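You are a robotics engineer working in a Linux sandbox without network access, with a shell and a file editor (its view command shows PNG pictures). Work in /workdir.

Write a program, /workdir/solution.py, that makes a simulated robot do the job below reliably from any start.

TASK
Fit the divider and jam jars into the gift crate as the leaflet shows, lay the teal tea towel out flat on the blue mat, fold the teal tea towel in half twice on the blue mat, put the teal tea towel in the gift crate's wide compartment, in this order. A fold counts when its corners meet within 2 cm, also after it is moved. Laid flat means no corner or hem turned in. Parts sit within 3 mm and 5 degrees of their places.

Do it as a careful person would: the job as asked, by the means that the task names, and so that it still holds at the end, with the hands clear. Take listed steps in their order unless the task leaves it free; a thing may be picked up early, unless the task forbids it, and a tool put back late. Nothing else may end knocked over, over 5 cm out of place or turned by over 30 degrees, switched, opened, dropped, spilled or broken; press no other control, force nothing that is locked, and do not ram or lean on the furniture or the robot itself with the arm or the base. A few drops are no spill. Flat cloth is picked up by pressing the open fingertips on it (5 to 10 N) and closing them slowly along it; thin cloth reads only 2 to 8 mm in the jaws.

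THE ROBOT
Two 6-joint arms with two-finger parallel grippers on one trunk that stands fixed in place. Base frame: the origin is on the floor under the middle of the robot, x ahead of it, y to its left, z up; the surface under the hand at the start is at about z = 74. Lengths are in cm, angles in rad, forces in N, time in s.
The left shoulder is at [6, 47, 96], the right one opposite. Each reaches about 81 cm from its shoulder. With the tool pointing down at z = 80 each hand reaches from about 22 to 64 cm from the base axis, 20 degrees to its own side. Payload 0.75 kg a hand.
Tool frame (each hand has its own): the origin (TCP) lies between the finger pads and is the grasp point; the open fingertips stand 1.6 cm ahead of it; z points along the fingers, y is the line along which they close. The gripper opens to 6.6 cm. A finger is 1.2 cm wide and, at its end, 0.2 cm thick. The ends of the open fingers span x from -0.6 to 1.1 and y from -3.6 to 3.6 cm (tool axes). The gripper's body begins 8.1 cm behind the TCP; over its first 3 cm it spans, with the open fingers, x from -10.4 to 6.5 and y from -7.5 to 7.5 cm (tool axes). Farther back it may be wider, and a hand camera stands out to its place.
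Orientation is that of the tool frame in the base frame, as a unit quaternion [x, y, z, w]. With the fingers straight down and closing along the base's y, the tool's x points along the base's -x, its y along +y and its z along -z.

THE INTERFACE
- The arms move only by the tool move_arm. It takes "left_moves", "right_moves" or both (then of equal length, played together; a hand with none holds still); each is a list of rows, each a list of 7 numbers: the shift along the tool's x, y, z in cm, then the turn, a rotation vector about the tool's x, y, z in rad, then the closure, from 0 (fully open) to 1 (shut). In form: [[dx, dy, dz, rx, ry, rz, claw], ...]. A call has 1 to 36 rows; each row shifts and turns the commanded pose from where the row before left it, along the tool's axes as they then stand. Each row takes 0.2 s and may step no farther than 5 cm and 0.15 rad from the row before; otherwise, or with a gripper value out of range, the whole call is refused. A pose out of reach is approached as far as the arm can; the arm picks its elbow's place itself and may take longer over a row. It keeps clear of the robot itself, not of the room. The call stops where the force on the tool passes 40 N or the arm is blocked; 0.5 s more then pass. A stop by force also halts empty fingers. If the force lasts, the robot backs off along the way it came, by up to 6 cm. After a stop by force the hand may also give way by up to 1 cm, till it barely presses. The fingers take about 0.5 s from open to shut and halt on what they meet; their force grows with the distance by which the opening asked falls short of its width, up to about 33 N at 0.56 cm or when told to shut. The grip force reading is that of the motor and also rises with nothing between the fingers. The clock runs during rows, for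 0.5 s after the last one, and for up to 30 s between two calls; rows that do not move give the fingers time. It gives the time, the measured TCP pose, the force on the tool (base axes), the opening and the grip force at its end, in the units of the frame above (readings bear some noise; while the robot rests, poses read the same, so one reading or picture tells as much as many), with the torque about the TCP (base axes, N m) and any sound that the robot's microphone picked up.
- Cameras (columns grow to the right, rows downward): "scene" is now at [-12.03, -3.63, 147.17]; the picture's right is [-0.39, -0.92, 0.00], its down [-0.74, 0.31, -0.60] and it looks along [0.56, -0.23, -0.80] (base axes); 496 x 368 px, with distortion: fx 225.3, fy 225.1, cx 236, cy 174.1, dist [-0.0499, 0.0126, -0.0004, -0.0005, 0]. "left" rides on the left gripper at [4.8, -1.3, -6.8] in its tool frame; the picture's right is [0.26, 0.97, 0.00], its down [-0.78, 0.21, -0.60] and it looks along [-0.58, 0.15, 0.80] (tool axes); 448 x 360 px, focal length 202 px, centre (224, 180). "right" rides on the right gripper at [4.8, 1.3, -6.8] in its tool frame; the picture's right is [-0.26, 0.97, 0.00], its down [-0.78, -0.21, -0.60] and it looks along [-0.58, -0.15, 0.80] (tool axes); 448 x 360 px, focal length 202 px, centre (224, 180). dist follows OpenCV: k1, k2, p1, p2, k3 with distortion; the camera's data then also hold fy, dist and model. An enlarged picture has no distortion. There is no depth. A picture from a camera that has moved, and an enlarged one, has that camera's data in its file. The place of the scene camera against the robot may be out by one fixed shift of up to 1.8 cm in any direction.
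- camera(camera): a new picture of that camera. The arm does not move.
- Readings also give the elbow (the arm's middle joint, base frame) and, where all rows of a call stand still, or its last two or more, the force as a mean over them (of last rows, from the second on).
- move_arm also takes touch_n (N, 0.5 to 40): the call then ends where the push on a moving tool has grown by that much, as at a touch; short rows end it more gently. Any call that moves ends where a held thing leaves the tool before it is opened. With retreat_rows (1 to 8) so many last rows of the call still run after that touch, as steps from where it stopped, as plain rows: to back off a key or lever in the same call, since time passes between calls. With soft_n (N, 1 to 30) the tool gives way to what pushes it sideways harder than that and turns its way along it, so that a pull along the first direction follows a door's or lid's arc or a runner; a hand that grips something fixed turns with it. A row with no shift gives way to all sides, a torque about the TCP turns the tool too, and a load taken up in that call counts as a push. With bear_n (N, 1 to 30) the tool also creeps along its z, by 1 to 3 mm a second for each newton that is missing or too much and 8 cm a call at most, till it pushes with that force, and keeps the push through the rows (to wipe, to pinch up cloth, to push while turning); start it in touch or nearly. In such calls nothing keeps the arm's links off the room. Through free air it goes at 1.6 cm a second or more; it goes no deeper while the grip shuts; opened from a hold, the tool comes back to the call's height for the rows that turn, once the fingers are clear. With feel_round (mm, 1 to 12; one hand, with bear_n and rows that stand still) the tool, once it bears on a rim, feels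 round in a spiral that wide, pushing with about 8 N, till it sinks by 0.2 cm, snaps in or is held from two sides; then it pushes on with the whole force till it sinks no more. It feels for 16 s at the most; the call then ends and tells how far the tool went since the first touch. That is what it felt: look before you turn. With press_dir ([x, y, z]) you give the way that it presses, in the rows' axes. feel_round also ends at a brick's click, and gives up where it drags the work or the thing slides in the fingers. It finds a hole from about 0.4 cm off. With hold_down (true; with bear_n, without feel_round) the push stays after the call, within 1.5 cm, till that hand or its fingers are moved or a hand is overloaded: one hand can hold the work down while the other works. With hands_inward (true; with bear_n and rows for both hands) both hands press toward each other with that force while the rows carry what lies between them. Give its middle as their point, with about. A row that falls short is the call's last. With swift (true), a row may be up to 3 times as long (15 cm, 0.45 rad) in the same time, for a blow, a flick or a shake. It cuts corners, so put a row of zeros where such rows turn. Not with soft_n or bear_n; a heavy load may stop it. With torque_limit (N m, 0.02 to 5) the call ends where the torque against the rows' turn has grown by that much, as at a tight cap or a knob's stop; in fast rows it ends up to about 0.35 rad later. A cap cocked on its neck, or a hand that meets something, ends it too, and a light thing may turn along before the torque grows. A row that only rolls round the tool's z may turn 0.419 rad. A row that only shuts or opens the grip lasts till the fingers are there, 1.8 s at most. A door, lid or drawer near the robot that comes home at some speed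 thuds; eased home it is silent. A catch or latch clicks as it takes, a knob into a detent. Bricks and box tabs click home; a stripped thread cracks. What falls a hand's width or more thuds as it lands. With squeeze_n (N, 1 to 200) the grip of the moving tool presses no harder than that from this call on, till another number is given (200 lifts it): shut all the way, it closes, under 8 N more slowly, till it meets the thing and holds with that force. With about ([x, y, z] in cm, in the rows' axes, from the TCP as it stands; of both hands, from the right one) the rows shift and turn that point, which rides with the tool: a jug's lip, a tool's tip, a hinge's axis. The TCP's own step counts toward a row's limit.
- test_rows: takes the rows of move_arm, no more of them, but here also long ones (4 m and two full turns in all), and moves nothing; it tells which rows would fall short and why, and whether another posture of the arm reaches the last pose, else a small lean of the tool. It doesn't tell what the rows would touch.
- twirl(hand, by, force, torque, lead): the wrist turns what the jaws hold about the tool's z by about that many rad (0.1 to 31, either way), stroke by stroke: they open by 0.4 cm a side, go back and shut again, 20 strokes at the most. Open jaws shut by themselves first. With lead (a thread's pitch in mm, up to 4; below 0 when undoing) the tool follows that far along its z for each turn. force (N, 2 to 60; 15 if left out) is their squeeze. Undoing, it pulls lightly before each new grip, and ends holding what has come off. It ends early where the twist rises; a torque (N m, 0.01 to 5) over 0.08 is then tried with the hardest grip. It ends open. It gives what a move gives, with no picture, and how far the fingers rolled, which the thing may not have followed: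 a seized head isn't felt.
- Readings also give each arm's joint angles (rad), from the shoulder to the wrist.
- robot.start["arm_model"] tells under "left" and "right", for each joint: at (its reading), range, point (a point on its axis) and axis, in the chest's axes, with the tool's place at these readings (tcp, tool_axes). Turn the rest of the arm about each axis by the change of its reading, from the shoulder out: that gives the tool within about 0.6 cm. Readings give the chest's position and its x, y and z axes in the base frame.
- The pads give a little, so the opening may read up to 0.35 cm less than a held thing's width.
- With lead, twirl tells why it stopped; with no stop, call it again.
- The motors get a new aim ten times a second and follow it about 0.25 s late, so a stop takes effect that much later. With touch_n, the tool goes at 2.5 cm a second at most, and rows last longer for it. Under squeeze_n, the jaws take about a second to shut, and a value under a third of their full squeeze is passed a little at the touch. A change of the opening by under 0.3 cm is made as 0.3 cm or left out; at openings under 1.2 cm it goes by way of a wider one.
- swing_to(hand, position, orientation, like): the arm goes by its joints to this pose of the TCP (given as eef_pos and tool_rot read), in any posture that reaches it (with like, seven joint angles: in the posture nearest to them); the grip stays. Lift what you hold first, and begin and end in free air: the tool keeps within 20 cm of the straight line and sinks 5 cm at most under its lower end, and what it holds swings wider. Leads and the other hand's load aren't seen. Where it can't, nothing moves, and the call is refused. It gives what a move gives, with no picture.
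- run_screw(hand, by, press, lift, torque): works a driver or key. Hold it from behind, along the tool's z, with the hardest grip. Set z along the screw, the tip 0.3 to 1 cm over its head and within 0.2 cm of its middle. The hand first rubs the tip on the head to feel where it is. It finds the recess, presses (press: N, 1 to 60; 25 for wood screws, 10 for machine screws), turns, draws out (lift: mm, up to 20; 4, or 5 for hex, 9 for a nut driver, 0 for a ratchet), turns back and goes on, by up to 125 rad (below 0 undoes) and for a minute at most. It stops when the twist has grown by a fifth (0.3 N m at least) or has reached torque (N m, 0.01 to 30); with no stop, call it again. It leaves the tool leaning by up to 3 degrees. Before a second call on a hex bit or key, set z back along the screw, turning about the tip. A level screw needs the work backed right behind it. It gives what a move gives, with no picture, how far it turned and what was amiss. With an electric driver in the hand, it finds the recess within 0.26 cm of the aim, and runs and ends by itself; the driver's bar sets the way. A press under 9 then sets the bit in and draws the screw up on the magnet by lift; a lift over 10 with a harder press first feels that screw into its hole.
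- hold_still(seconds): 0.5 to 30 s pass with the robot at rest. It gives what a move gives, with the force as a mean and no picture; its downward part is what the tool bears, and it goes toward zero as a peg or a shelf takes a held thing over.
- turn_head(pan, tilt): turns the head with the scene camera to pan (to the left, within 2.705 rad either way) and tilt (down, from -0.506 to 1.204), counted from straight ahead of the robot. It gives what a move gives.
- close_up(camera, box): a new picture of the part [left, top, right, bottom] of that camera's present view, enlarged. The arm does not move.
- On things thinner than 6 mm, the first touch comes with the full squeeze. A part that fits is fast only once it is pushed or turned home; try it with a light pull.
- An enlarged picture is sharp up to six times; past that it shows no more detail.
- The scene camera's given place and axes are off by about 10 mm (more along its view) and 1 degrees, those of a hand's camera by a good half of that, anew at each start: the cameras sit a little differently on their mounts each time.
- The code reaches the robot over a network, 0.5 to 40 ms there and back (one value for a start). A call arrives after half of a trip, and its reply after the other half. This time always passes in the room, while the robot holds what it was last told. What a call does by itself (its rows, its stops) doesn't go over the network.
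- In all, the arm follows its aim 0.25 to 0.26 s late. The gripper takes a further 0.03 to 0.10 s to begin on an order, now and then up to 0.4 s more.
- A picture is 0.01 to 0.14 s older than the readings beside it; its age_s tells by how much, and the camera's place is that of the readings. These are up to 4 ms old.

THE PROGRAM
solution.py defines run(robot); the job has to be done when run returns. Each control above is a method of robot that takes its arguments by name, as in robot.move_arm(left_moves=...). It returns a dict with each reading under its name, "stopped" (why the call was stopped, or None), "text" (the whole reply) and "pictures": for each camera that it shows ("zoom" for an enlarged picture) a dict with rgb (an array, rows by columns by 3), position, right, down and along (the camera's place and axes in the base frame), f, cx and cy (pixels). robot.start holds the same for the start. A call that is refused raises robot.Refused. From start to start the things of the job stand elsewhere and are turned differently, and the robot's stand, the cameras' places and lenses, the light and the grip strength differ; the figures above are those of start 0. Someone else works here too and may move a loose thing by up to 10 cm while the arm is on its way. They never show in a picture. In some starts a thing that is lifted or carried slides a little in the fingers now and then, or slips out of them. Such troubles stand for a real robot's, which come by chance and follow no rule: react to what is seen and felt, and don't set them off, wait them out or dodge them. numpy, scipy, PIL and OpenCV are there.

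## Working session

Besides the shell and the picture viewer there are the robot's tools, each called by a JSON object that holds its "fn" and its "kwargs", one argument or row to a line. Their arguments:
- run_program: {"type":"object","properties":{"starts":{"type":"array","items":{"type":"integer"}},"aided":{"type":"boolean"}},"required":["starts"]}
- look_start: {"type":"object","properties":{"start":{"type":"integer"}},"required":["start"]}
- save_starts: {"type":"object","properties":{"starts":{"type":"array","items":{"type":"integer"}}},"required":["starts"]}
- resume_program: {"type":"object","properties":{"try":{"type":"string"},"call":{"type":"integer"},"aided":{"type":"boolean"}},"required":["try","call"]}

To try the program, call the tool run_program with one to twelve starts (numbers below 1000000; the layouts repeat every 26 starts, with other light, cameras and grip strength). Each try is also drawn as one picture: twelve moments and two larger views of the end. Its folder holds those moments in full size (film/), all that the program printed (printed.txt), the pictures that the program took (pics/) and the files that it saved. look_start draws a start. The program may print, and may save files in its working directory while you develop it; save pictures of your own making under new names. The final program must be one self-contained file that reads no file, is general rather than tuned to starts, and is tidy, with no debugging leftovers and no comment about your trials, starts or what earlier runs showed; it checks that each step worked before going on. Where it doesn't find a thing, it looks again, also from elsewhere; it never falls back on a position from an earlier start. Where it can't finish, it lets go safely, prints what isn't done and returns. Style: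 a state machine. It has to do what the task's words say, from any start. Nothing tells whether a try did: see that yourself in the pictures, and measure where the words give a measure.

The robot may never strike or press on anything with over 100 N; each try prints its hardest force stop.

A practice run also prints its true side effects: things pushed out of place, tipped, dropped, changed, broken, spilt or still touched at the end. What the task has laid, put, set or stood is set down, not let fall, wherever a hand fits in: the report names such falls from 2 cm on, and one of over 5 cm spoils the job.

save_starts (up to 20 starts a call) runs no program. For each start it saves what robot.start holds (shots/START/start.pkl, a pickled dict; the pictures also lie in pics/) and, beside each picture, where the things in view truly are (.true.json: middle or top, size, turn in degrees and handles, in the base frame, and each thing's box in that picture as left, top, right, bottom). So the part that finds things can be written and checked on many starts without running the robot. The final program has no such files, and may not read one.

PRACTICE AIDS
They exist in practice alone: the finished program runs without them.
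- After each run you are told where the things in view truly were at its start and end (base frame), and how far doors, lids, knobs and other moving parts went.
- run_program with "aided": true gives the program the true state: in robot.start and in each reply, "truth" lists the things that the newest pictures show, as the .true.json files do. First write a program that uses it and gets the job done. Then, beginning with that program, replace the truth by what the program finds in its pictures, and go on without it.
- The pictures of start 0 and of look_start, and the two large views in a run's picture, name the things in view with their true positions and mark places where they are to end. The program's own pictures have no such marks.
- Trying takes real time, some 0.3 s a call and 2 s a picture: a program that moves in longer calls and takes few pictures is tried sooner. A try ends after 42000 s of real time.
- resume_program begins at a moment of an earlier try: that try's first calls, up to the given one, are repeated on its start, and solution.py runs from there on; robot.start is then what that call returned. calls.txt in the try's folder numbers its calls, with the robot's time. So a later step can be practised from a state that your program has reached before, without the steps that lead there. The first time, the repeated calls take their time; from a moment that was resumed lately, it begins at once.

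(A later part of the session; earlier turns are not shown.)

View /workdir/tmp/m.png

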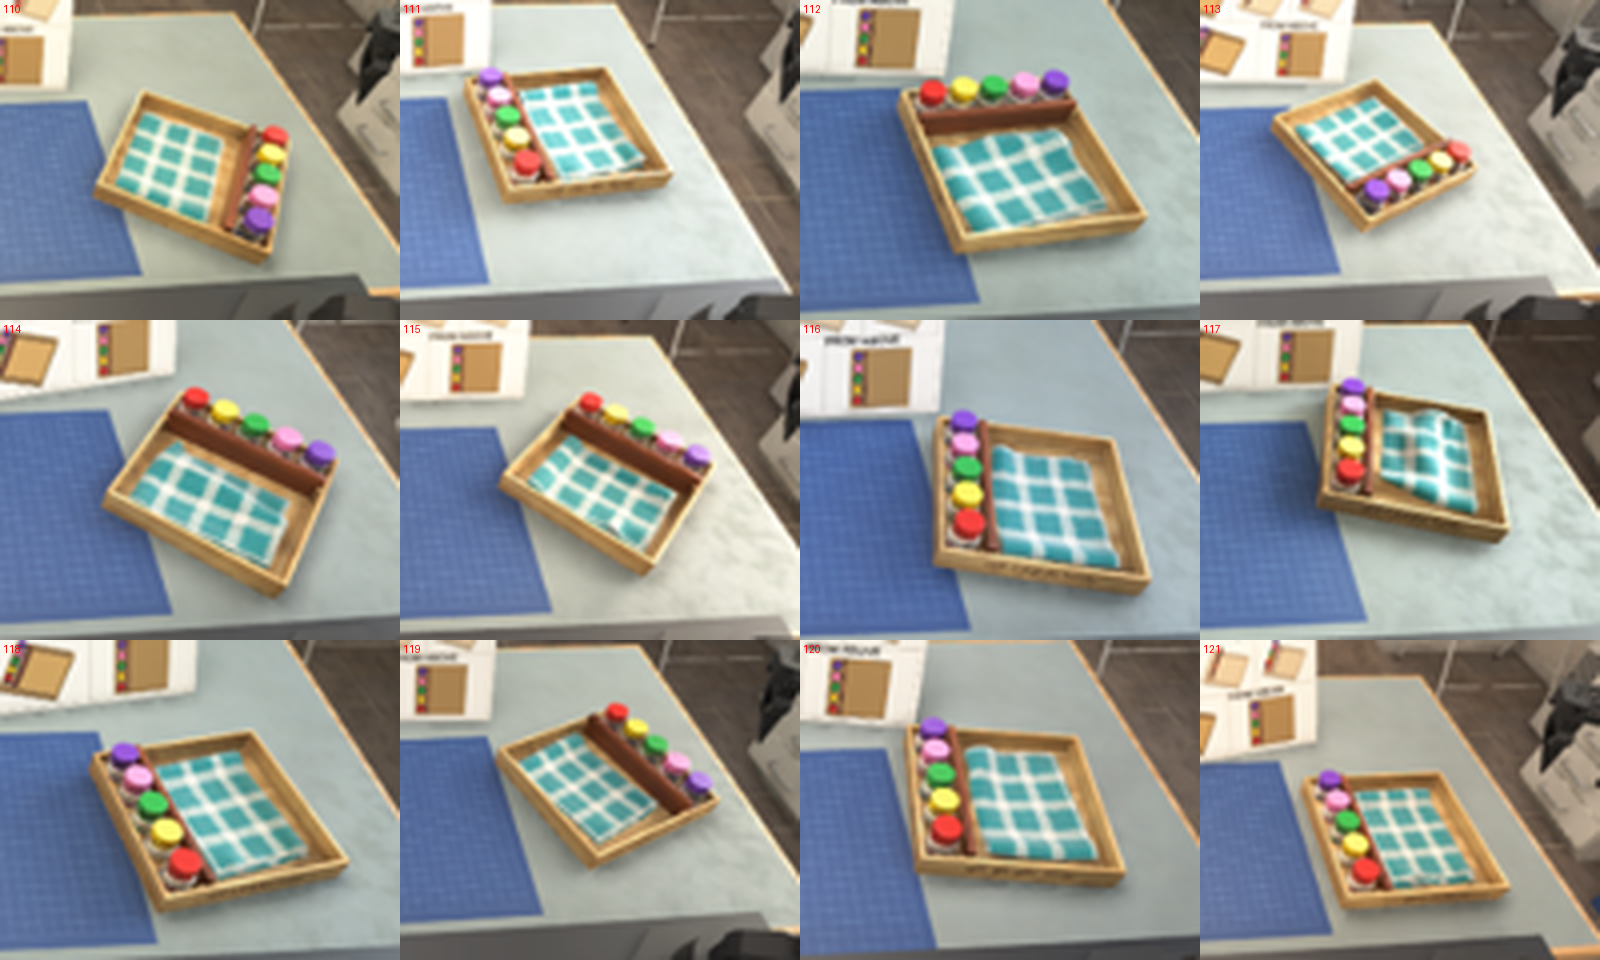

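{"fn": "run_program", "kwargs": {
  "starts": [122,123,124,125,126,127,128,129,130,131,132,133]
}}

```text
start 122: the program ran to its end; ended at 552 s after 321 calls; force stops 0; side effects: none; picture: runs/271_start122/film.png
truly, at the start (base frame, cm): crate divider middle [49.2, -42.7, 77.0], turned -95.0 degrees; strawberry jam jar middle [52.7, -54.8, 78.0], turned -95.0 degrees; quince jam jar middle [57.5, -48.7, 78.0], turned -95.0 degrees; gooseberry jam jar middle [43.7, -54.1, 78.0], turned -95.0 degrees; rhubarb jam jar middle [40.0, -47.3, 78.0], turned -95.0 degrees; blackberry jam jar middle [48.8, -48.0, 78.0], turned -95.0 degrees; teal tea towel middle [46.9, 21.2, 75.5], its own corners [[58.9, 7.4, 74.1], [67.8, 22.0, 74.1], [27.6, 18.2, 74.1], [37.3, 9.4, 74.1]], 37% lying open; blue mat top [45.0, -7.0, 74.0], turned -90.0 degrees; gift crate's wide compartment top [48.7, -48.8, 74.6], turned -95.0 degrees; gift crate middle [49.0, -45.2, 76.1], turned -95.0 degrees
truly, at the end (base frame, cm): crate divider middle [49.7, -37.4, 77.0], turned -95.0 degrees; strawberry jam jar middle [39.5, -32.8, 78.0], turned -95.0 degrees; quince jam jar middle [44.9, -33.3, 78.0], turned -95.0 degrees; gooseberry jam jar middle [50.1, -33.7, 78.0], turned -95.0 degrees; rhubarb jam jar middle [55.5, -34.2, 78.0], turned -94.0 degrees; blackberry jam jar middle [60.8, -34.8, 78.0], turned -95.0 degrees; teal tea towel middle [48.8, -48.9, 75.1], its own corners [[59.0, -57.1, 75.1], [59.6, -56.9, 75.0], [59.8, -56.4, 74.9], [59.8, -56.6, 74.7]], 26% lying open; blue mat top [45.0, -7.0, 74.0], turned -90.0 degrees; gift crate's wide compartment top [48.8, -48.5, 74.6], turned -95.0 degrees; gift crate middle [49.1, -44.9, 76.1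], turned -95.0 degrees
Done.

start 123: the program ran to its end; ended at 520 s after 296 calls; force stops 0; side effects: none; picture: runs/271_start123/film.png
truly, at the start (base frame, cm): crate divider middle [48.2, -49.8, 77.0], turned 139.0 degrees; strawberry jam jar middle [36.3, -45.6, 78.0], turned 139.0 degrees; quince jam jar middle [38.4, -53.1, 78.0], turned 139.0 degrees; gooseberry jam jar middle [42.2, -38.7, 78.0], turned 139.0 degrees; rhubarb jam jar middle [49.9, -39.7, 78.0], turned 139.0 degrees; blackberry jam jar middle [44.2, -46.4, 78.0], turned 139.0 degrees; teal tea towel middle [44.9, 22.9, 75.5], its own corners [[51.4, 5.9, 74.1], [64.9, 16.4, 74.1], [25.8, 26.8, 74.1], [31.7, 15.2, 74.1]], 37% lying open; blue mat top [45.0, -7.0, 74.0], turned -90.0 degrees; gift crate's wide compartment top [43.6, -45.9, 74.6], turned 139.0 degrees; gift crate middle [46.3, -48.2, 76.1], turned 139.0 degrees
truly, at the end (base frame, cm): crate divider middle [52.4, -53.3, 77.0], turned 140.0 degrees; strawberry jam jar middle [62.0, -47.5, 78.0], turned 140.0 degrees; quince jam jar middle [58.5, -51.6, 78.0], turned 140.0 degrees; gooseberry jam jar middle [55.1, -55.7, 78.0], turned 139.0 degrees; rhubarb jam jar middle [51.6, -59.6, 78.0], turned 139.0 degrees; blackberry jam jar middle [48.1, -63.8, 78.0], turned 140.0 degrees; teal tea towel middle [43.1, -46.7, 75.0], its own corners [[30.4, -50.3, 75.2], [30.3, -50.3, 75.0], [30.2, -50.2, 74.8], [30.0, -49.6, 74.7]], 26% lying open; blue mat top [45.0, -7.0, 74.0], turned -90.0 degrees; gift crate's wide compartment top [43.8, -46.0, 74.6], turned 140.0 degrees; gift crate middle [46.5, -48.4, 76.1], turned 140.0 degrees
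Done.

start 124: the program ran to its end; ended at 541 s after 318 calls; force stops 0; side effects: none; picture: runs/271_start124/film.png
truly, at the start (base frame, cm): crate divider middle [46.2, -43.5, 77.0], turned -104.0 degrees; strawberry jam jar middle [47.7, -56.0, 78.0], turned -104.0 degrees; quince jam jar middle [53.4, -50.8, 78.0], turned -104.0 degrees; gooseberry jam jar middle [39.0, -53.8, 78.0], turned -104.0 degrees; rhubarb jam jar middle [36.4, -46.5, 78.0], turned -104.0 degrees; blackberry jam jar middle [44.9, -48.6, 78.0], turned -104.0 degrees; teal tea towel middle [41.5, 23.2, 75.5], its own corners [[53.9, 9.8, 74.1], [62.4, 24.6, 74.1], [22.3, 19.5, 74.1], [32.1, 11.0, 74.1]], 37% lying open; blue mat top [40.0, -7.0, 74.0], turned -90.0 degrees; gift crate's wide compartment top [44.7, -49.4, 74.6], turned -104.0 degrees; gift crate middle [45.6, -45.9, 76.1], turned -104.0 degrees
truly, at the end (base frame, cm): crate divider middle [47.7, -38.4, 77.0], turned -105.0 degrees; strawberry jam jar middle [38.5, -32.2, 78.0], turned -105.0 degrees; quince jam jar middle [43.7, -33.5, 78.0], turned -104.0 degrees; gooseberry jam jar middle [48.9, -34.9, 78.0], turned -105.0 degrees; rhubarb jam jar middle [54.0, -36.1, 78.0], turned -105.0 degrees; blackberry jam jar middle [59.1, -37.4, 78.0], turned -104.0 degrees; teal tea towel middle [44.3, -50.6, 75.4], its own corners [[53.5, -59.3, 75.1], [53.8, -59.1, 75.0], [54.1, -59.2, 74.8], [53.7, -59.3, 74.7]], 24% lying open; blue mat top [40.0, -7.0, 74.0], turned -90.0 degrees; gift crate's wide compartment top [45.0, -49.1, 74.6], turned -105.0 degrees; gift crate middle [45.9, -45.7, 76.1], turned -105.0 degrees
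Done.

start 125: the program ran to its end; ended at 526 s after 307 calls; force stops 0; side effects: none; picture: runs/271_start125/film.png
truly, at the start (base frame, cm): crate divider middle [43.0, -38.0, 77.0], turned -90.0 degrees; strawberry jam jar middle [47.5, -49.8, 78.0], turned -90.0 degrees; quince jam jar middle [51.8, -43.3, 78.0], turned -90.0 degrees; gooseberry jam jar middle [38.5, -49.8, 78.0], turned -90.0 degrees; rhubarb jam jar middle [34.2, -43.3, 78.0], turned -90.0 degrees; blackberry jam jar middle [43.0, -43.3, 78.0], turned -90.0 degrees; teal tea towel middle [45.4, 29.4, 75.5], its own corners [[58.3, 16.5, 74.1], [66.2, 31.7, 74.1], [26.4, 24.9, 74.1], [36.3, 16.7, 74.1]], 37% lying open; blue mat top [45.0, 3.0, 74.0], turned -90.0 degrees; gift crate's wide compartment top [43.0, -44.1, 74.6], turned -90.0 degrees; gift crate middle [43.0, -40.5, 76.1], turned -90.0 degrees
truly, at the end (base frame, cm): crate divider middle [42.7, -32.7, 77.0], turned -90.0 degrees; strawberry jam jar middle [32.2, -29.3, 78.0], turned -90.0 degrees; quince jam jar middle [37.6, -29.2, 78.0], turned -90.0 degrees; gooseberry jam jar middle [42.9, -29.2, 78.0], turned -90.0 degrees; rhubarb jam jar middle [48.2, -29.2, 78.0], turned -89.0 degrees; blackberry jam jar middle [53.4, -29.0, 78.0], turned -90.0 degrees; teal tea towel middle [42.2, -44.5, 75.1], its own corners [[53.7, -51.0, 75.1], [54.1, -50.8, 75.0], [54.1, -50.1, 74.8], [53.9, -50.5, 74.7]], 26% lying open; blue mat top [45.0, 3.0, 74.0], turned -90.0 degrees; gift crate's wide compartment top [42.9, -43.9, 74.6], turned -90.0 degrees; gift crate middle [42.9, -40.3, 76.1], turned -90.0 degrees
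Done.

start 126: the program ran to its end; ended at 512 s after 295 calls; force stops 0; side effects: none; picture: runs/271_start126/film.png
truly, at the start (base frame, cm): crate divider middle [41.5, -48.3, 77.0], turned 91.0 degrees; strawberry jam jar middle [36.9, -36.6, 78.0], turned 91.0 degrees; quince jam jar middle [32.7, -43.1, 78.0], turned 91.0 degrees; gooseberry jam jar middle [45.9, -36.4, 78.0], turned 91.0 degrees; rhubarb jam jar middle [50.3, -42.9, 78.0], turned 91.0 degrees; blackberry jam jar middle [41.5, -43.0, 78.0], turned 91.0 degrees; teal tea towel middle [42.3, 21.4, 75.4], its own corners [[56.6, 10.0, 74.1], [62.8, 26.0, 74.1], [23.8, 15.1, 74.1], [35.0, 8.0, 74.1]], 37% lying open; blue mat top [45.0, -7.0, 74.0], turned -90.0 degrees; gift crate's wide compartment top [41.5, -42.2, 74.6], turned 91.0 degrees; gift crate middle [41.5, -45.8, 76.1], turned 91.0 degrees
truly, at the end (base frame, cm): crate divider middle [41.3, -53.7, 77.0], turned 91.0 degrees; strawberry jam jar middle [52.1, -57.1, 78.0], turned 91.0 degrees; quince jam jar middle [46.8, -57.2, 78.0], turned 94.0 degrees; gooseberry jam jar middle [41.5, -57.2, 78.0], turned 91.0 degrees; rhubarb jam jar middle [36.1, -57.4, 78.0], turned 91.0 degrees; blackberry jam jar middle [30.9, -57.4, 78.0], turned 90.0 degrees; teal tea towel middle [41.2, -42.9, 75.0], its own corners [[52.4, -50.4, 75.2], [52.7, -50.2, 75.0], [51.7, -50.5, 74.9], [51.9, -50.5, 74.7]], 26% lying open; blue mat top [45.0, -7.0, 74.0], turned -90.0 degrees; gift crate's wide compartment top [41.3, -42.6, 74.6], turned 91.0 degrees; gift crate middle [41.3, -46.2, 76.1], turned 91.0 degrees
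Done.

start 127: the program ran to its end; ended at 661 s after 396 calls; force stops 0; side effects: none; picture: runs/271_start127/film.png
truly, at the start (base frame, cm): crate divider middle [44.0, -45.0, 77.0], turned -161.0 degrees; strawberry jam jar middle [34.3, -53.1, 78.0], turned -161.0 degrees; quince jam jar middle [41.8, -55.0, 78.0], turned -161.0 degrees; gooseberry jam jar middle [31.3, -44.6, 78.0], turned -161.0 degrees; rhubarb jam jar middle [36.1, -38.4, 78.0], turned -161.0 degrees; blackberry jam jar middle [39.0, -46.7, 78.0], turned -161.0 degrees; teal tea towel middle [42.6, 23.1, 75.5], its own corners [[54.6, 9.4, 74.1], [63.5, 24.1, 74.1], [23.3, 19.9, 74.1], [32.6, 11.1, 74.1]], 37% lying open; blue mat top [45.0, -7.0, 74.0], turned -90.0 degrees; gift crate's wide compartment top [38.2, -47.0, 74.6], turned -161.0 degrees; gift crate middle [41.6, -45.8, 76.1], turned -161.0 degrees
truly, at the end (base frame, cm): crate divider middle [49.6, -43.2, 77.0], turned -162.0 degrees; strawberry jam jar middle [49.6, -32.2, 78.0], turned -155.0 degrees; quince jam jar middle [51.4, -37.2, 78.0], turned -161.0 degrees; gooseberry jam jar middle [53.1, -42.1, 78.0], turned -162.0 degrees; rhubarb jam jar middle [54.5, -47.3, 78.0], turned -162.0 degrees; blackberry jam jar middle [56.2, -52.1, 78.0], turned -162.0 degrees; teal tea towel middle [37.9, -47.2, 75.4], its own corners [[35.2, -59.2, 75.2], [35.6, -60.0, 75.0], [35.5, -60.3, 74.8], [35.3, -60.0, 74.7]], 24% lying open; blue mat top [45.0, -7.0, 74.0], turned -90.0 degrees; gift crate's wide compartment top [39.0, -46.7, 74.6], turned -162.0 degrees; gift crate middle [42.4, -45.6, 76.1], turned -162.0 degrees
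place_jars: the yellow jar does not go into its pocket
place_jars: a part slipped out of the fingers
Done.

start 128: the program ran to its end; ended at 568 s after 332 calls; force stops 0; side effects: none; picture: runs/271_start128/film.png
truly, at the start (base frame, cm): crate divider middle [42.5, -45.4, 77.0], turned 170.0 degrees; strawberry jam jar middle [30.1, -47.9, 78.0], turned 170.0 degrees; quince jam jar middle [35.7, -53.2, 78.0], turned 170.0 degrees; gooseberry jam jar middle [31.6, -39.0, 78.0], turned 170.0 degrees; rhubarb jam jar middle [38.7, -35.9, 78.0], turned 170.0 degrees; blackberry jam jar middle [37.2, -44.5, 78.0], turned 170.0 degrees; teal tea towel middle [44.4, 20.1, 75.5], its own corners [[58.6, 8.6, 74.1], [65.0, 24.5, 74.1], [26.1, 13.7, 74.1], [36.8, 6.8, 74.1]], 37% lying open; blue mat top [45.0, -7.0, 74.0], turned -90.0 degrees; gift crate's wide compartment top [36.5, -44.4, 74.6], turned 170.0 degrees; gift crate middle [40.0, -45.0, 76.1], turned 170.0 degrees
truly, at the end (base frame, cm): crate divider middle [48.1, -46.5, 77.0], turned 170.0 degrees; strawberry jam jar middle [53.5, -36.9, 78.0], turned 173.0 degrees; quince jam jar middle [52.5, -42.0, 78.0], turned 170.0 degrees; gooseberry jam jar middle [51.5, -47.1, 78.0], turned 170.0 degrees; rhubarb jam jar middle [50.6, -52.3, 78.0], turned 170.0 degrees; blackberry jam jar middle [49.7, -57.8, 78.0], turned 170.0 degrees; teal tea towel middle [37.0, -44.7, 75.0], its own corners [[28.3, -54.2, 75.2], [28.2, -54.5, 75.0], [28.3, -54.7, 74.8], [27.8, -54.4, 74.7]], 26% lying open; blue mat top [45.0, -7.0, 74.0], turned -90.0 degrees; gift crate's wide compartment top [37.0, -44.6, 74.6], turned 170.0 degrees; gift crate middle [40.5, -45.2, 76.1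], turned 170.0 degrees
place_jars: a part slipped out of the fingers
Done.

start 129: the program ran to its end; ended at 536 s after 317 calls; force stops 0; side effects: none; picture: runs/271_start129/film.png
truly, at the start (base frame, cm): crate divider middle [42.4, -44.3, 77.0], turned -66.0 degrees; strawberry jam jar middle [51.3, -53.2, 78.0], turned -66.0 degrees; quince jam jar middle [52.6, -45.5, 78.0], turned -66.0 degrees; gooseberry jam jar middle [43.1, -56.9, 78.0], turned -66.0 degrees; rhubarb jam jar middle [36.5, -52.8, 78.0], turned -66.0 degrees; blackberry jam jar middle [44.6, -49.2, 78.0], turned -66.0 degrees; teal tea towel middle [43.6, 19.4, 75.5], its own corners [[57.0, 7.0, 74.1], [64.3, 22.5, 74.1], [24.9, 14.0, 74.1], [35.2, 6.5, 74.1]], 37% lying open; blue mat top [45.0, -7.0, 74.0], turned -90.0 degrees; gift crate's wide compartment top [44.9, -49.8, 74.6], turned -66.0 degrees; gift crate middle [43.4, -46.6, 76.1], turned -66.0 degrees
truly, at the end (base frame, cm): crate divider middle [40.4, -39.4, 77.0], turned -66.0 degrees; strawberry jam jar middle [29.2, -40.6, 78.0], turned -66.0 degrees; quince jam jar middle [34.1, -38.3, 78.0], turned -66.0 degrees; gooseberry jam jar middle [38.8, -36.0, 78.0], turned -66.0 degrees; rhubarb jam jar middle [43.5, -33.9, 78.0], turned -66.0 degrees; blackberry jam jar middle [48.5, -31.8, 78.0], turned -66.0 degrees; teal tea towel middle [43.7, -49.8, 75.0], its own corners [[30.5, -47.9, 75.1], [30.3, -47.9, 74.9], [30.6, -47.9, 74.8], [30.8, -47.5, 74.7]], 26% lying open; blue mat top [45.0, -7.0, 74.0], turned -90.0 degrees; gift crate's wide compartment top [44.9, -49.6, 74.6], turned -66.0 degrees; gift crate middle [43.4, -46.3, 76.1], turned -66.0 degrees
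Done.

start 130: the program ran to its end; ended at 497 s after 289 calls; force stops 0; side effects: none; picture: runs/271_start130/film.png
truly, at the start (base frame, cm): crate divider middle [51.5, -46.5, 77.0], turned 170.0 degrees; strawberry jam jar middle [39.1, -49.0, 78.0], turned 170.0 degrees; quince jam jar middle [44.8, -54.3, 78.0], turned 170.0 degrees; gooseberry jam jar middle [40.6, -40.1, 78.0], turned 170.0 degrees; rhubarb jam jar middle [47.7, -37.0, 78.0], turned 170.0 degrees; blackberry jam jar middle [46.2, -45.6, 78.0], turned 170.0 degrees; teal tea towel middle [45.3, 19.8, 75.5], its own corners [[56.1, 5.2, 74.1], [66.2, 19.0, 74.1], [25.9, 18.1, 74.1], [34.6, 8.8, 74.1]], 37% lying open; blue mat top [45.0, -7.0, 74.0], turned -90.0 degrees; gift crate's wide compartment top [45.5, -45.5, 74.6], turned 170.0 degrees; gift crate middle [49.0, -46.1, 76.1], turned 170.0 degrees
truly, at the end (base frame, cm): crate divider middle [56.7, -47.4, 77.0], turned 170.0 degrees; strawberry jam jar middle [61.8, -37.4, 78.0], turned 171.0 degrees; quince jam jar middle [61.0, -42.9, 78.0], turned 170.0 degrees; gooseberry jam jar middle [60.2, -48.1, 78.0], turned 170.0 degrees; rhubarb jam jar middle [59.4, -53.4, 78.0], turned 170.0 degrees; blackberry jam jar middle [58.3, -58.4, 78.0], turned 171.0 degrees; teal tea towel middle [46.0, -45.4, 74.9], its own corners [[37.4, -54.9, 75.2], [37.3, -55.2, 75.0], [37.3, -55.5, 74.9], [36.9, -55.5, 74.7]], 26% lying open; blue mat top [45.0, -7.0, 74.0], turned -90.0 degrees; gift crate's wide compartment top [45.6, -45.5, 74.6], turned 170.0 degrees; gift crate middle [49.1, -46.1, 76.1], turned 170.0 degrees
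Done.

start 131: the program ran to its end; ended at 529 s after 309 calls; force stops 0; side effects: none; picture: runs/271_start131/film.png
truly, at the start (base frame, cm): crate divider middle [37.8, -46.5, 77.0], turned -14.0 degrees; strawberry jam jar middle [50.3, -44.9, 78.0], turned -14.0 degrees; quince jam jar middle [45.0, -39.2, 78.0], turned -14.0 degrees; gooseberry jam jar middle [48.2, -53.7, 78.0], turned -14.0 degrees; rhubarb jam jar middle [40.8, -56.3, 78.0], turned -14.0 degrees; blackberry jam jar middle [42.9, -47.8, 78.0], turned -14.0 degrees; teal tea towel middle [44.0, 20.8, 75.5], its own corners [[54.7, 6.0, 74.1], [65.0, 19.7, 74.1], [24.6, 19.6, 74.1], [32.3, 9.9, 74.1]], 37% lying open; blue mat top [45.0, -7.0, 74.0], turned -90.0 degrees; gift crate's wide compartment top [43.7, -47.9, 74.6], turned -14.0 degrees; gift crate middle [40.2, -47.1, 76.1], turned -14.0 degrees
truly, at the end (base frame, cm): crate divider middle [32.7, -45.4, 77.0], turned -13.0 degrees; strawberry jam jar middle [26.9, -54.7, 78.0], turned -13.0 degrees; quince jam jar middle [27.8, -49.6, 78.0], turned -13.0 degrees; gooseberry jam jar middle [29.2, -44.5, 78.0], turned -13.0 degrees; rhubarb jam jar middle [30.4, -39.3, 78.0], turned -13.0 degrees; blackberry jam jar middle [31.7, -34.3, 78.0], turned -13.0 degrees; teal tea towel middle [43.1, -48.0, 75.1], its own corners [[33.6, -57.3, 75.2], [33.4, -57.5, 75.0], [33.6, -57.2, 74.8], [33.0, -56.5, 74.7]], 26% lying open; blue mat top [45.0, -7.0, 74.0], turned -90.0 degrees; gift crate's wide compartment top [43.5, -47.9, 74.6], turned -13.0 degrees; gift crate middle [40.0, -47.1, 76.1], turned -13.0 degrees
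Done.

start 132: the program ran to its end; ended at 897 s after 499 calls; force stops 1, the hardest at 46 N; side effects: none; picture: runs/271_start132/film.png
truly, at the start (base frame, cm): crate divider middle [50.6, -40.5, 77.0], turned -5.0 degrees; strawberry jam jar middle [62.7, -37.0, 78.0], turned -5.0 degrees; quince jam jar middle [56.6, -32.2, 78.0], turned -5.0 degrees; gooseberry jam jar middle [62.0, -45.9, 78.0], turned -5.0 degrees; rhubarb jam jar middle [55.2, -49.7, 78.0], turned -5.0 degrees; blackberry jam jar middle [55.9, -40.9, 78.0], turned -5.0 degrees; teal tea towel middle [47.5, 28.4, 75.5], its own corners [[52.0, 10.7, 74.1], [66.6, 19.8, 74.1], [28.9, 34.3, 74.1], [33.5, 22.2, 74.1]], 37% lying open; blue mat top [45.0, 3.0, 74.0], turned -90.0 degrees; gift crate's wide compartment top [56.7, -41.0, 74.6], turned -5.0 degrees; gift crate middle [53.1, -40.7, 76.1], turned -5.0 degrees
truly, at the end (base frame, cm): crate divider middle [39.8, -39.1, 77.0], turned -4.0 degrees; strawberry jam jar middle [35.5, -49.5, 78.0], turned -3.0 degrees; quince jam jar middle [35.9, -44.2, 78.0], turned -3.0 degrees; gooseberry jam jar middle [36.2, -38.9, 78.0], turned -3.0 degrees; rhubarb jam jar middle [36.5, -33.7, 78.0], turned -3.0 degrees; blackberry jam jar middle [36.8, -28.3, 78.0], turned -1.0 degrees; teal tea towel middle [50.3, -40.6, 75.2], its own corners [[42.8, -51.3, 75.2], [42.7, -51.4, 75.0], [43.1, -51.6, 74.9], [43.0, -51.5, 74.7]], 24% lying open; blue mat top [45.0, 3.0, 74.0], turned -90.0 degrees; gift crate's wide compartment top [50.8, -39.9, 74.6], turned -4.0 degrees; gift crate middle [47.3, -39.6, 76.1], turned -4.0 degrees
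place_divider: a part slipped out of the fingers
place_divider: the divider does not go into its slots
a hand was held up on its way
Done.

start 133: the program ran to its end; ended at 509 s after 297 calls; force stops 0; side effects: none; picture: runs/271_start133/film.png
truly, at the start (base frame, cm): crate divider middle [41.2, -50.1, 77.0], turned 91.0 degrees; strawberry jam jar middle [36.6, -38.4, 78.0], turned 91.0 degrees; quince jam jar middle [32.4, -44.9, 78.0], turned 91.0 degrees; gooseberry jam jar middle [45.6, -38.2, 78.0], turned 91.0 degrees; rhubarb jam jar middle [50.0, -44.7, 78.0], turned 91.0 degrees; blackberry jam jar middle [41.2, -44.8, 78.0], turned 91.0 degrees; teal tea towel middle [44.6, 17.2, 75.5], its own corners [[54.7, 1.9, 74.1], [65.5, 15.2, 74.1], [25.1, 16.7, 74.1], [33.4, 6.8, 74.1]], 37% lying open; blue mat top [45.0, -7.0, 74.0], turned -90.0 degrees; gift crate's wide compartment top [41.1, -44.0, 74.6], turned 91.0 degrees; gift crate middle [41.2, -47.6, 76.1], turned 91.0 degrees
truly, at the end (base frame, cm): crate divider middle [41.1, -55.4, 77.0], turned 91.0 degrees; strawberry jam jar middle [52.0, -59.0, 78.0], turned 91.0 degrees; quince jam jar middle [46.6, -59.1, 78.0], turned 90.0 degrees; gooseberry jam jar middle [41.3, -59.0, 78.0], turned 91.0 degrees; rhubarb jam jar middle [36.0, -59.1, 78.0], turned 91.0 degrees; blackberry jam jar middle [30.7, -59.3, 78.0], turned 91.0 degrees; teal tea towel middle [40.7, -44.4, 75.0], its own corners [[51.6, -51.3, 75.2], [51.7, -51.5, 75.0], [51.8, -51.8, 74.8], [51.7, -52.0, 74.7]], 26% lying open; blue mat top [45.0, -7.0, 74.0], turned -90.0 degrees; gift crate's wide compartment top [41.1, -44.3, 74.6], turned 91.0 degrees; gift crate middle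 [41.1, -47.9, 76.1], turned 91.0 degrees
Done.
```

```bash
cd /workdir; md5sum solution.py; ls runs/271_start132 runs/271_start132/pics | head -150 | grep -v json | tr '\n' ' '; echo; sed -n 44,260p runs/271_start132/calls.txt | cut -c1-110 | grep -v "^[0-9 .s:]*move_arm *$" | head -120
```

```text
05c2abae16f9edafc4fffd9066695a15  solution.py
runs/271_start132: calls.txt film film.png pics printed.txt solution.py  runs/271_start132/pics: 000_left.png 000_right.png 000_scene.png 003_scene.png 004_zoom.png 006_left.png 009_left.png 011_left.png 013_left.png 016_left.png 018_left.png 021_left.png 023_left.png 025_left.png 029_right.png 032_right.png 034_right.png 036_right.png 039_right.png 041_right.png 044_right.png 046_right.png 048_right.png 052_zoom.png 054_zoom.png 055_zoom.png 057_right.png 061_right.png 070_zoom.png 071_zoom.png 073_right.png 077_zoom.png 079_right.png 082_right.png 084_right.png 088_right.png 095_right.png 125_right.png 152_right.png 178_right.png 209_zoom.png 210_zoom.png 213_right.png 216_zoom.png 218_right.png 220_right.png 223_right.png 236_zoom.png 237_zoom.png 239_right.png 243_zoom.png 245_right.png 247_right.png 249_right.png 264_zoom.png 265_zoom.png 267_right.png 270_zoom.png 272_right.png 274_right.png 276_right.png 279_right.png 285_right.png 306_right.png 327_zoom.png 328_zoom.png 330_right.png 333_right.png 335_right.png 339_right.png 
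44 70.9 s close_up
46 72.0 s close_up
47 72.1 s close_up
49 74.6 s camera
52 82.0 s camera
59 91.2 s close_up
60 91.2 s close_up
62 93.4 s camera
65 98.5 s close_up
67 101.9 s camera
69 106.2 s camera
71 110.6 s camera
74 120.0 s camera
80 126.4 s camera
84 133.1 s swing_to
94 156.5 s swing_to
102 171.7 s swing_to
105 174.7 s camera
110 183.4 s swing_to
119 203.4 s swing_to
125 214.2 s swing_to
128 217.4 s camera
132 224.0 s swing_to
143 249.7 s swing_to
148 258.4 s swing_to
151 261.4 s camera
154 265.9 s swing_to
163 285.8 s swing_to
168 294.2 s swing_to
176 309.4 s swing_to
179 313.4 s close_up
180 313.4 s close_up
182 315.7 s camera
185 320.6 s close_up
187 323.7 s camera
189 328.1 s camera
191 332.4 s camera
200 358.0 s swing_to
203 362.0 s close_up
204 362.0 s close_up
206 364.3 s camera
209 369.1 s close_up
211 372.2 s camera
213 376.5 s camera
215 380.9 s camera
225 407.2 s swing_to
228 413.8 s close_up
229 413.8 s close_up
231 416.1 s camera
234 420.9 s close_up
236 424.0 s camera
238 428.4 s camera
240 432.7 s camera
242 441.1 s camera
248 447.4 s camera
252 453.9 s swing_to
259 468.6 s swing_to
```

View /workdir/runs/271_start132/film.png

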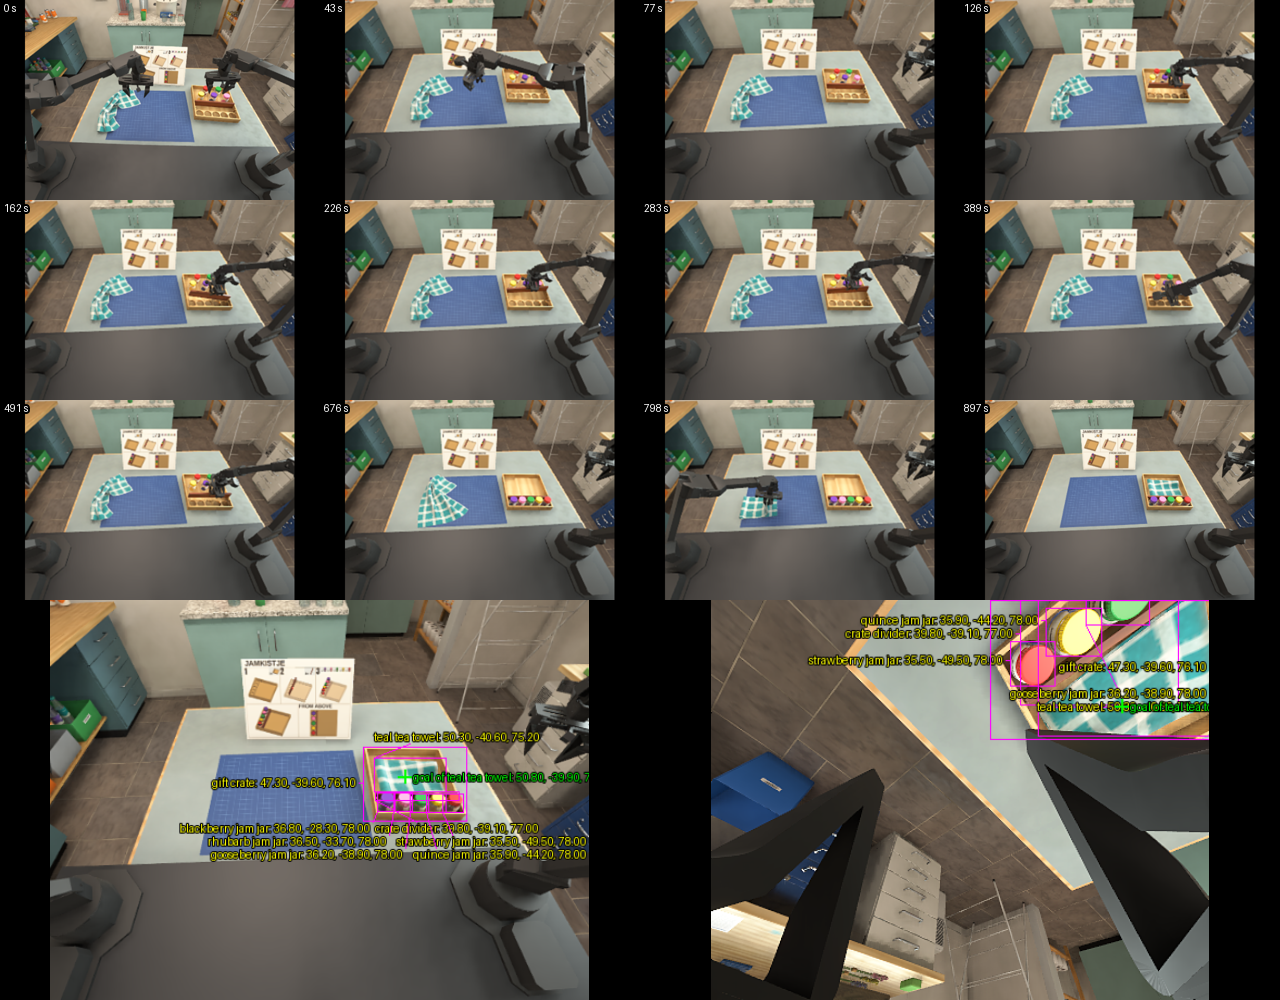

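```bash
cd /workdir && cat > dev/ps.py <<'E'
import sys,glob
from PIL import Image,ImageDraw
run,cols,sc=sys.argv[1],int(sys.argv[2]),float(sys.argv[3])
fs=[glob.glob(f'/workdir/runs/{run}/pics/{int(n):03d}_*.png')[0] for n in sys.argv[4:]]
W,H=int(448*sc),int(350*sc)
S=Image.new('RGB',(cols*W,((len(fs)+cols-1)//cols)*H))
for i,f in enumerate(fs):
    im=Image.open(f).convert('RGB').resize((W,H),Image.LANCZOS); ImageDraw.Draw(im).text((3,3),f.split('/')[-1],fill=(255,255,0)); S.paste(im,(i%cols*W,i//cols*H))
S.save('/workdir/tmp/m.png')
E
python3 dev/ps.py 271_start132 4 0.9 55 71 88 95 125 152 178 210 237 265 279 285 306 328
```

```text
(no output)
```

View /workdir/tmp/m.png

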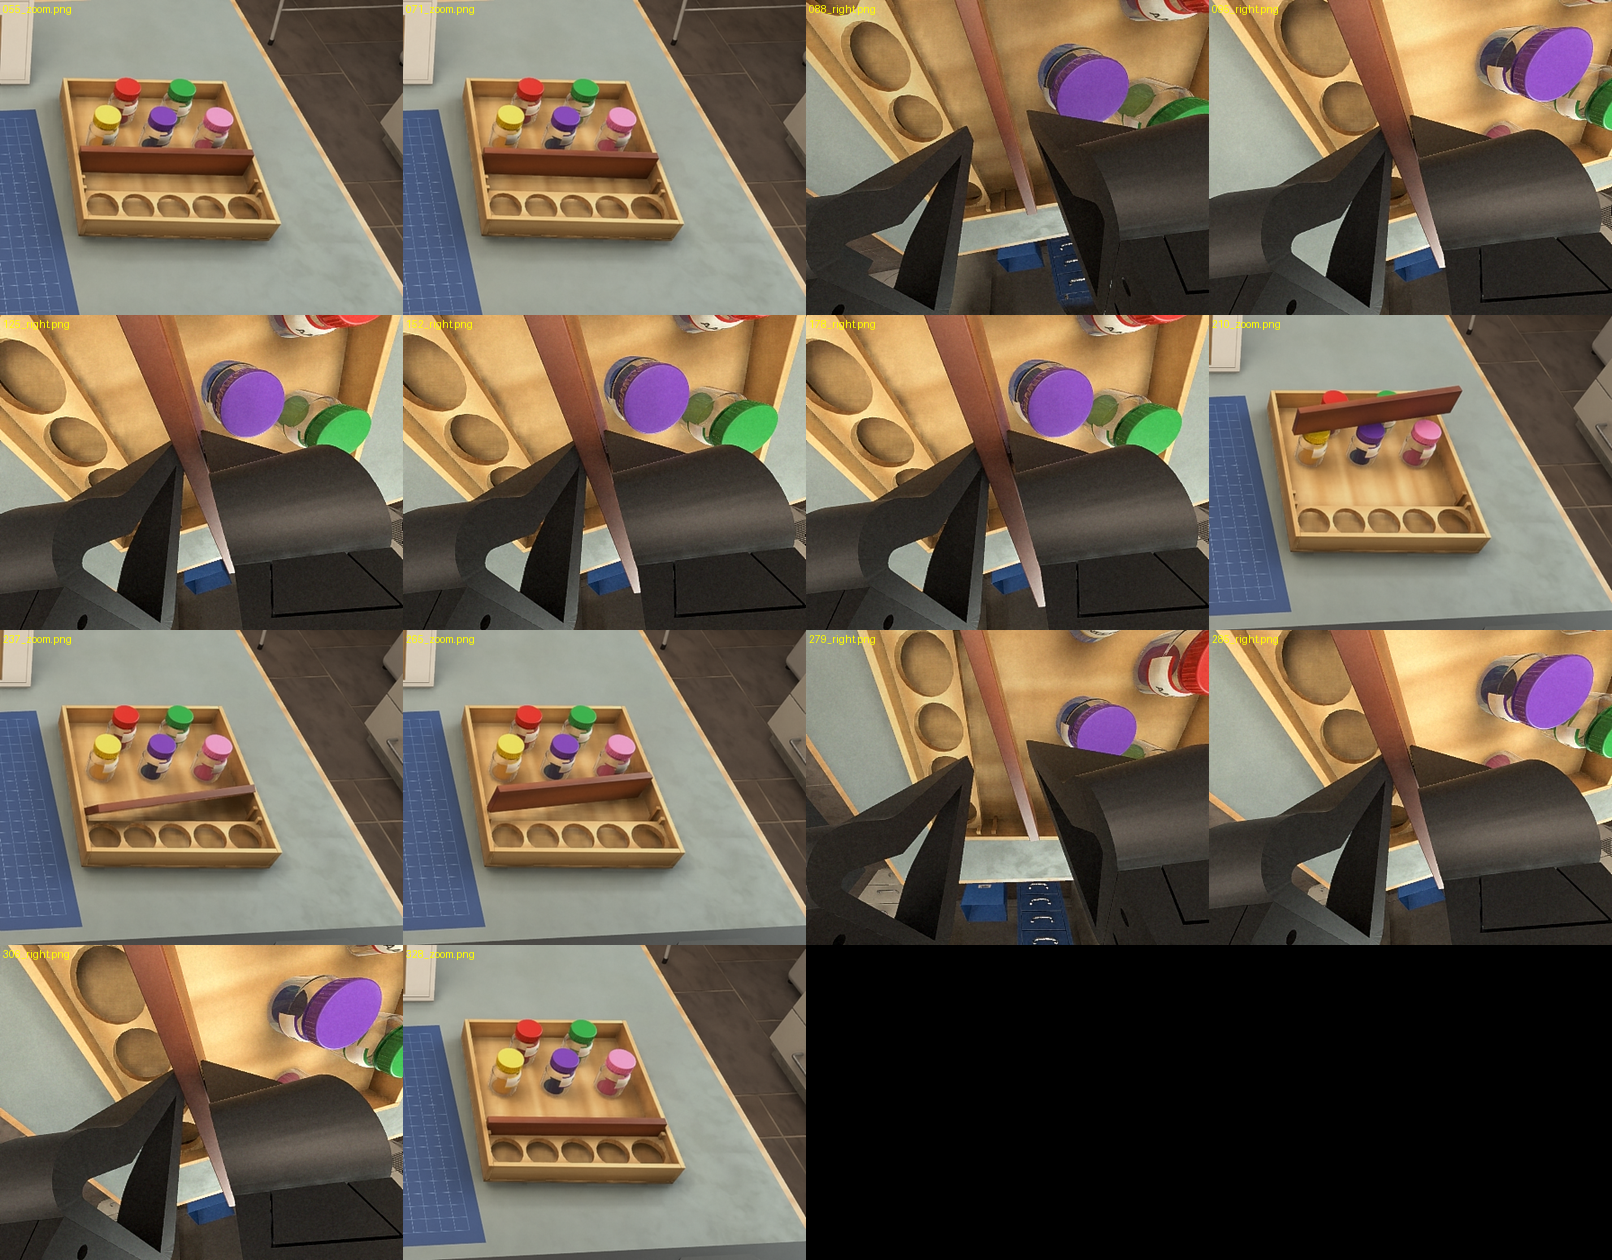

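```bash
cd /workdir && sed -n 52,107p runs/271_start132/calls.txt | tr '\n' ';'; echo; ls runs/271_start132/pics | grep png | sed -n 44,60p | tr '\n' ' '; ls runs/271_start132/film; cat dev/mk.sh; cat dev/full.py 2>/dev/null; ls dev
```

```text
52 82.0 s camera;53 83.4 s move_arm;54 84.3 s move_arm;55 85.2 s move_arm;56 87.1 s move_arm;57 87.8 s move_arm;58 91.2 s move_arm;59 91.2 s close_up;60 91.2 s close_up;61 93.4 s move_arm;62 93.4 s camera;63 96.0 s move_arm;64 98.5 s move_arm;65 98.5 s close_up;66 101.9 s move_arm;67 101.9 s camera;68 106.2 s move_arm;69 106.2 s camera;70 110.6 s move_arm;71 110.6 s camera;72 119.1 s move_arm;73 120.0 s move_arm;74 120.0 s camera;75 121.4 s move_arm;76 122.3 s move_arm;77 123.2 s move_arm;78 124.9 s move_arm;79 126.4 s move_arm;80 126.4 s camera;81 128.0 s move_arm;82 130.1 s move_arm;83 132.3 s move_arm;84 133.1 s swing_to;85 136.0 s move_arm;86 138.5 s move_arm;87 140.2 s move_arm;88 143.1 s move_arm;89 144.6 s move_arm;90 146.3 s move_arm;91 151.5 s move_arm;92 153.6 s move_arm;93 155.7 s move_arm;94 156.5 s swing_to;95 158.0 s move_arm;96 159.9 s move_arm;97 162.4 s move_arm;98 164.6 s move_arm;99 166.7 s move_arm;100 168.8 s move_arm;101 170.9 s move_arm;102 171.7 s swing_to;103 172.8 s move_arm;104 174.7 s move_arm;105 174.7 s camera;106 176.3 s move_arm;107 178.4 s move_arm;
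216_zoom.png 218_right.png 220_right.png 223_right.png 236_zoom.png 237_zoom.png 239_right.png 243_zoom.png 245_right.png 247_right.png 249_right.png 264_zoom.png 265_zoom.png 267_right.png 270_zoom.png 272_right.png 274_right.png 00_0s.png
01_43s.png
02_77s.png
03_126s.png
04_162s.png
05_226s.png
06_283s.png
07_389s.png
08_491s.png
09_676s.png
10_798s.png
11_897s.png
#!/bin/bash
# mk.sh eN [extra files]
cd /workdir; e=$1; shift; cat src/[0-9]*.py dev/logwrap.py "$@" dev/$e.py > solution.py
def run(robot):
    Job(_Log(robot)).work()
__pycache__
ba1.py
ba2.py
both.sh
calls.py
cat.py
cl.py
cl_old.py
cl_old2.py
cmp9.py
cmp9b.py
core_old.py
cp1.py
cp2.py
crop.py
cv.py
d1.py
d2.py
d3.py
ds.sh
dv.py
e1.py
e10.py
e11.py
e12.py
e13.py
e14.py
e15.py
e16.py
e17.py
e18.py
e19.py
e2.py
e20.py
e21.py
e22.py
e23.py
e24.py
e25.py
e26.py
e27.py
e28.py
e29.py
e3.py
e30.py
e31.py
e32.py
e33.py
e34.py
e35.py
e36.py
e37.py
e38.py
e39.py
e4.py
e40.py
e41.py
e42.py
e43.py
e44.py
e45.py
e46.py
e47.py
e48.py
e49.py
e5.py
e50.py
e51.py
e52.py
e53.py
e54.py
e55.py
e56.py
e57.py
e58.py
e59.py
e6.py
e60.py
e61.py
e62.py
e63.py
e64.py
e65.py
e66.py
e67.py
e68.py
e69.py
e7.py
e70.py
e8.py
e9.py
ed.py
ends.py
exlib.py
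f2.sh
f3.sh
f4.py
f5.py
f6.py
final.sh
fr.py
full.py
g1.py
g2.py
g3.py
hd.py
hs.py
hs2.py
hv.py
hy.py
js.py
judge.py
jv.py
jy.py
k1.py
kin0.py
last.sh
lay.py
logwrap.py
m.py
m2.py
mk.sh
of2.py
off.py
oh.py
p1.py
p2.py
pk.py
pk2.py
ps.py
r1.py
r8.sh
res.py
rib.py
rp.py
s.sh
sc.py
showlog.py
sl.py
sp.py
st.sh
sum.sh
tk.py
ts.sh
tv.py
tw.py
txt.py
u1.py
u2.py
u3.py
u4.py
u5.py
u6.py
u7.py
u8.py
util.py
wd.py
wd2.py
```

```bash
cd /workdir && cat > solution.py <<'E'
def run(robot):
    s = robot.start
    print(s["right_eef_pos"], s["right_ft_force"], s["right_width"], s["stopped"])
    r = robot.close_up(camera="scene", box=[270, 100, 410, 204])
    for t in r["truth"]:
        if t["name"] in ("crate divider", "gift crate"):
            print({k: t[k] for k in t if k not in ("box", "size")})
    robot.camera(camera="right")
E
```

```text
(no output)
```

{"fn": "resume_program", "kwargs": {
  "try": "271_start132",
  "call": 87,
  "aided": true
}}

```text
start 132: the program ran to its end; ended at 140 s after 2 calls; force stops 0; side effects: jc divider is still touched; picture: runs/272_start132/film.png
truly, at the start (base frame, cm): crate divider middle [50.6, -40.5, 77.0], turned -5.0 degrees; strawberry jam jar middle [62.7, -37.0, 78.0], turned -5.0 degrees; quince jam jar middle [56.6, -32.2, 78.0], turned -5.0 degrees; gooseberry jam jar middle [62.0, -45.9, 78.0], turned -5.0 degrees; rhubarb jam jar middle [55.2, -49.7, 78.0], turned -5.0 degrees; blackberry jam jar middle [55.9, -40.9, 78.0], turned -5.0 degrees; teal tea towel middle [47.5, 28.4, 75.5], its own corners [[52.0, 10.7, 74.1], [66.6, 19.8, 74.1], [28.9, 34.3, 74.1], [33.5, 22.2, 74.1]], 37% lying open; blue mat top [45.0, 3.0, 74.0], turned -90.0 degrees; gift crate's wide compartment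 top [56.7, -41.0, 74.6], turned -5.0 degrees; gift crate middle [53.1, -40.7, 76.1], turned -5.0 degrees
truly, at the end (base frame, cm): crate divider middle [46.1, -40.0, 80.4], turned -5.0 degrees; strawberry jam jar middle [62.7, -37.0, 78.0], turned -5.0 degrees; quince jam jar middle [56.6, -32.2, 78.0], turned -5.0 degrees; gooseberry jam jar middle [62.0, -45.9, 78.0], turned -5.0 degrees; rhubarb jam jar middle [55.2, -49.7, 78.0], turned -5.0 degrees; blackberry jam jar middle [55.9, -40.9, 78.0], turned -5.0 degrees; teal tea towel middle [47.5, 28.4, 75.5], its own corners [[52.0, 10.7, 74.1], [66.6, 19.8, 74.1], [28.9, 34.3, 74.1], [33.5, 22.2, 74.1]], 37% lying open; blue mat top [45.0, 3.0, 74.0], turned -90.0 degrees; gift crate's wide compartment top [56.7, -41.0, 74.6], turned -5.0 degrees; gift crate middle [53.1, -40.7, 76.1], turned -5.0 degrees
[45.72, -40.07, 82.6] [4.1, 4.0, 7.1] 1.15 None
{'name': 'crate divider', 'centre': [46.1, -40.0, 80.4], 'yaw': -5.0, 'tilt': 10, 'foot_top_z': [77.7, 83.1]}
{'name': 'gift crate', 'centre': [53.1, -40.7, 76.1], 'yaw': -5.0, 'tilt': 0, 'foot_top_z': [74.0, 78.2]}
```

{"fn": "resume_program", "kwargs": {
  "try": "271_start132",
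  "call": 93,
  "aided": true
}}

```text
start 132: the program ran to its end; ended at 156 s after 2 calls; force stops 0; side effects: jc divider is still touched; picture: runs/273_start132/film.png
truly, at the start (base frame, cm): crate divider middle [50.6, -40.5, 77.0], turned -5.0 degrees; strawberry jam jar middle [62.7, -37.0, 78.0], turned -5.0 degrees; quince jam jar middle [56.6, -32.2, 78.0], turned -5.0 degrees; gooseberry jam jar middle [62.0, -45.9, 78.0], turned -5.0 degrees; rhubarb jam jar middle [55.2, -49.7, 78.0], turned -5.0 degrees; blackberry jam jar middle [55.9, -40.9, 78.0], turned -5.0 degrees; teal tea towel middle [47.5, 28.4, 75.5], its own corners [[52.0, 10.7, 74.1], [66.6, 19.8, 74.1], [28.9, 34.3, 74.1], [33.5, 22.2, 74.1]], 37% lying open; blue mat top [45.0, 3.0, 74.0], turned -90.0 degrees; gift crate's wide compartment top [56.7, -41.0, 74.6], turned -5.0 degrees; gift crate middle [53.1, -40.7, 76.1], turned -5.0 degrees
truly, at the end (base frame, cm): crate divider middle [45.6, -40.3, 78.8], turned -6.0 degrees; strawberry jam jar middle [62.5, -37.0, 78.0], turned -5.0 degrees; quince jam jar middle [56.3, -32.2, 78.0], turned -5.0 degrees; gooseberry jam jar middle [61.8, -46.0, 78.0], turned -4.0 degrees; rhubarb jam jar middle [54.9, -49.8, 78.0], turned -4.0 degrees; blackberry jam jar middle [55.6, -41.0, 78.0], turned -5.0 degrees; teal tea towel middle [47.5, 28.4, 75.5], its own corners [[52.0, 10.7, 74.1], [66.6, 19.8, 74.1], [28.9, 34.3, 74.1], [33.5, 22.2, 74.1]], 37% lying open; blue mat top [45.0, 3.0, 74.0], turned -90.0 degrees; gift crate's wide compartment top [56.4, -41.1, 74.6], turned -4.0 degrees; gift crate middle [52.8, -40.8, 76.1], turned -4.0 degrees
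[45.57, -40.46, 81.07] [-7.9, -0.9, 9.6] 1.15 None
{'name': 'crate divider', 'centre': [45.6, -40.3, 78.8], 'yaw': -6.0, 'tilt': 6, 'foot_top_z': [75.1, 82.6]}
{'name': 'gift crate', 'centre': [52.8, -40.8, 76.1], 'yaw': -4.0, 'tilt': 0, 'foot_top_z': [74.0, 78.2]}
```

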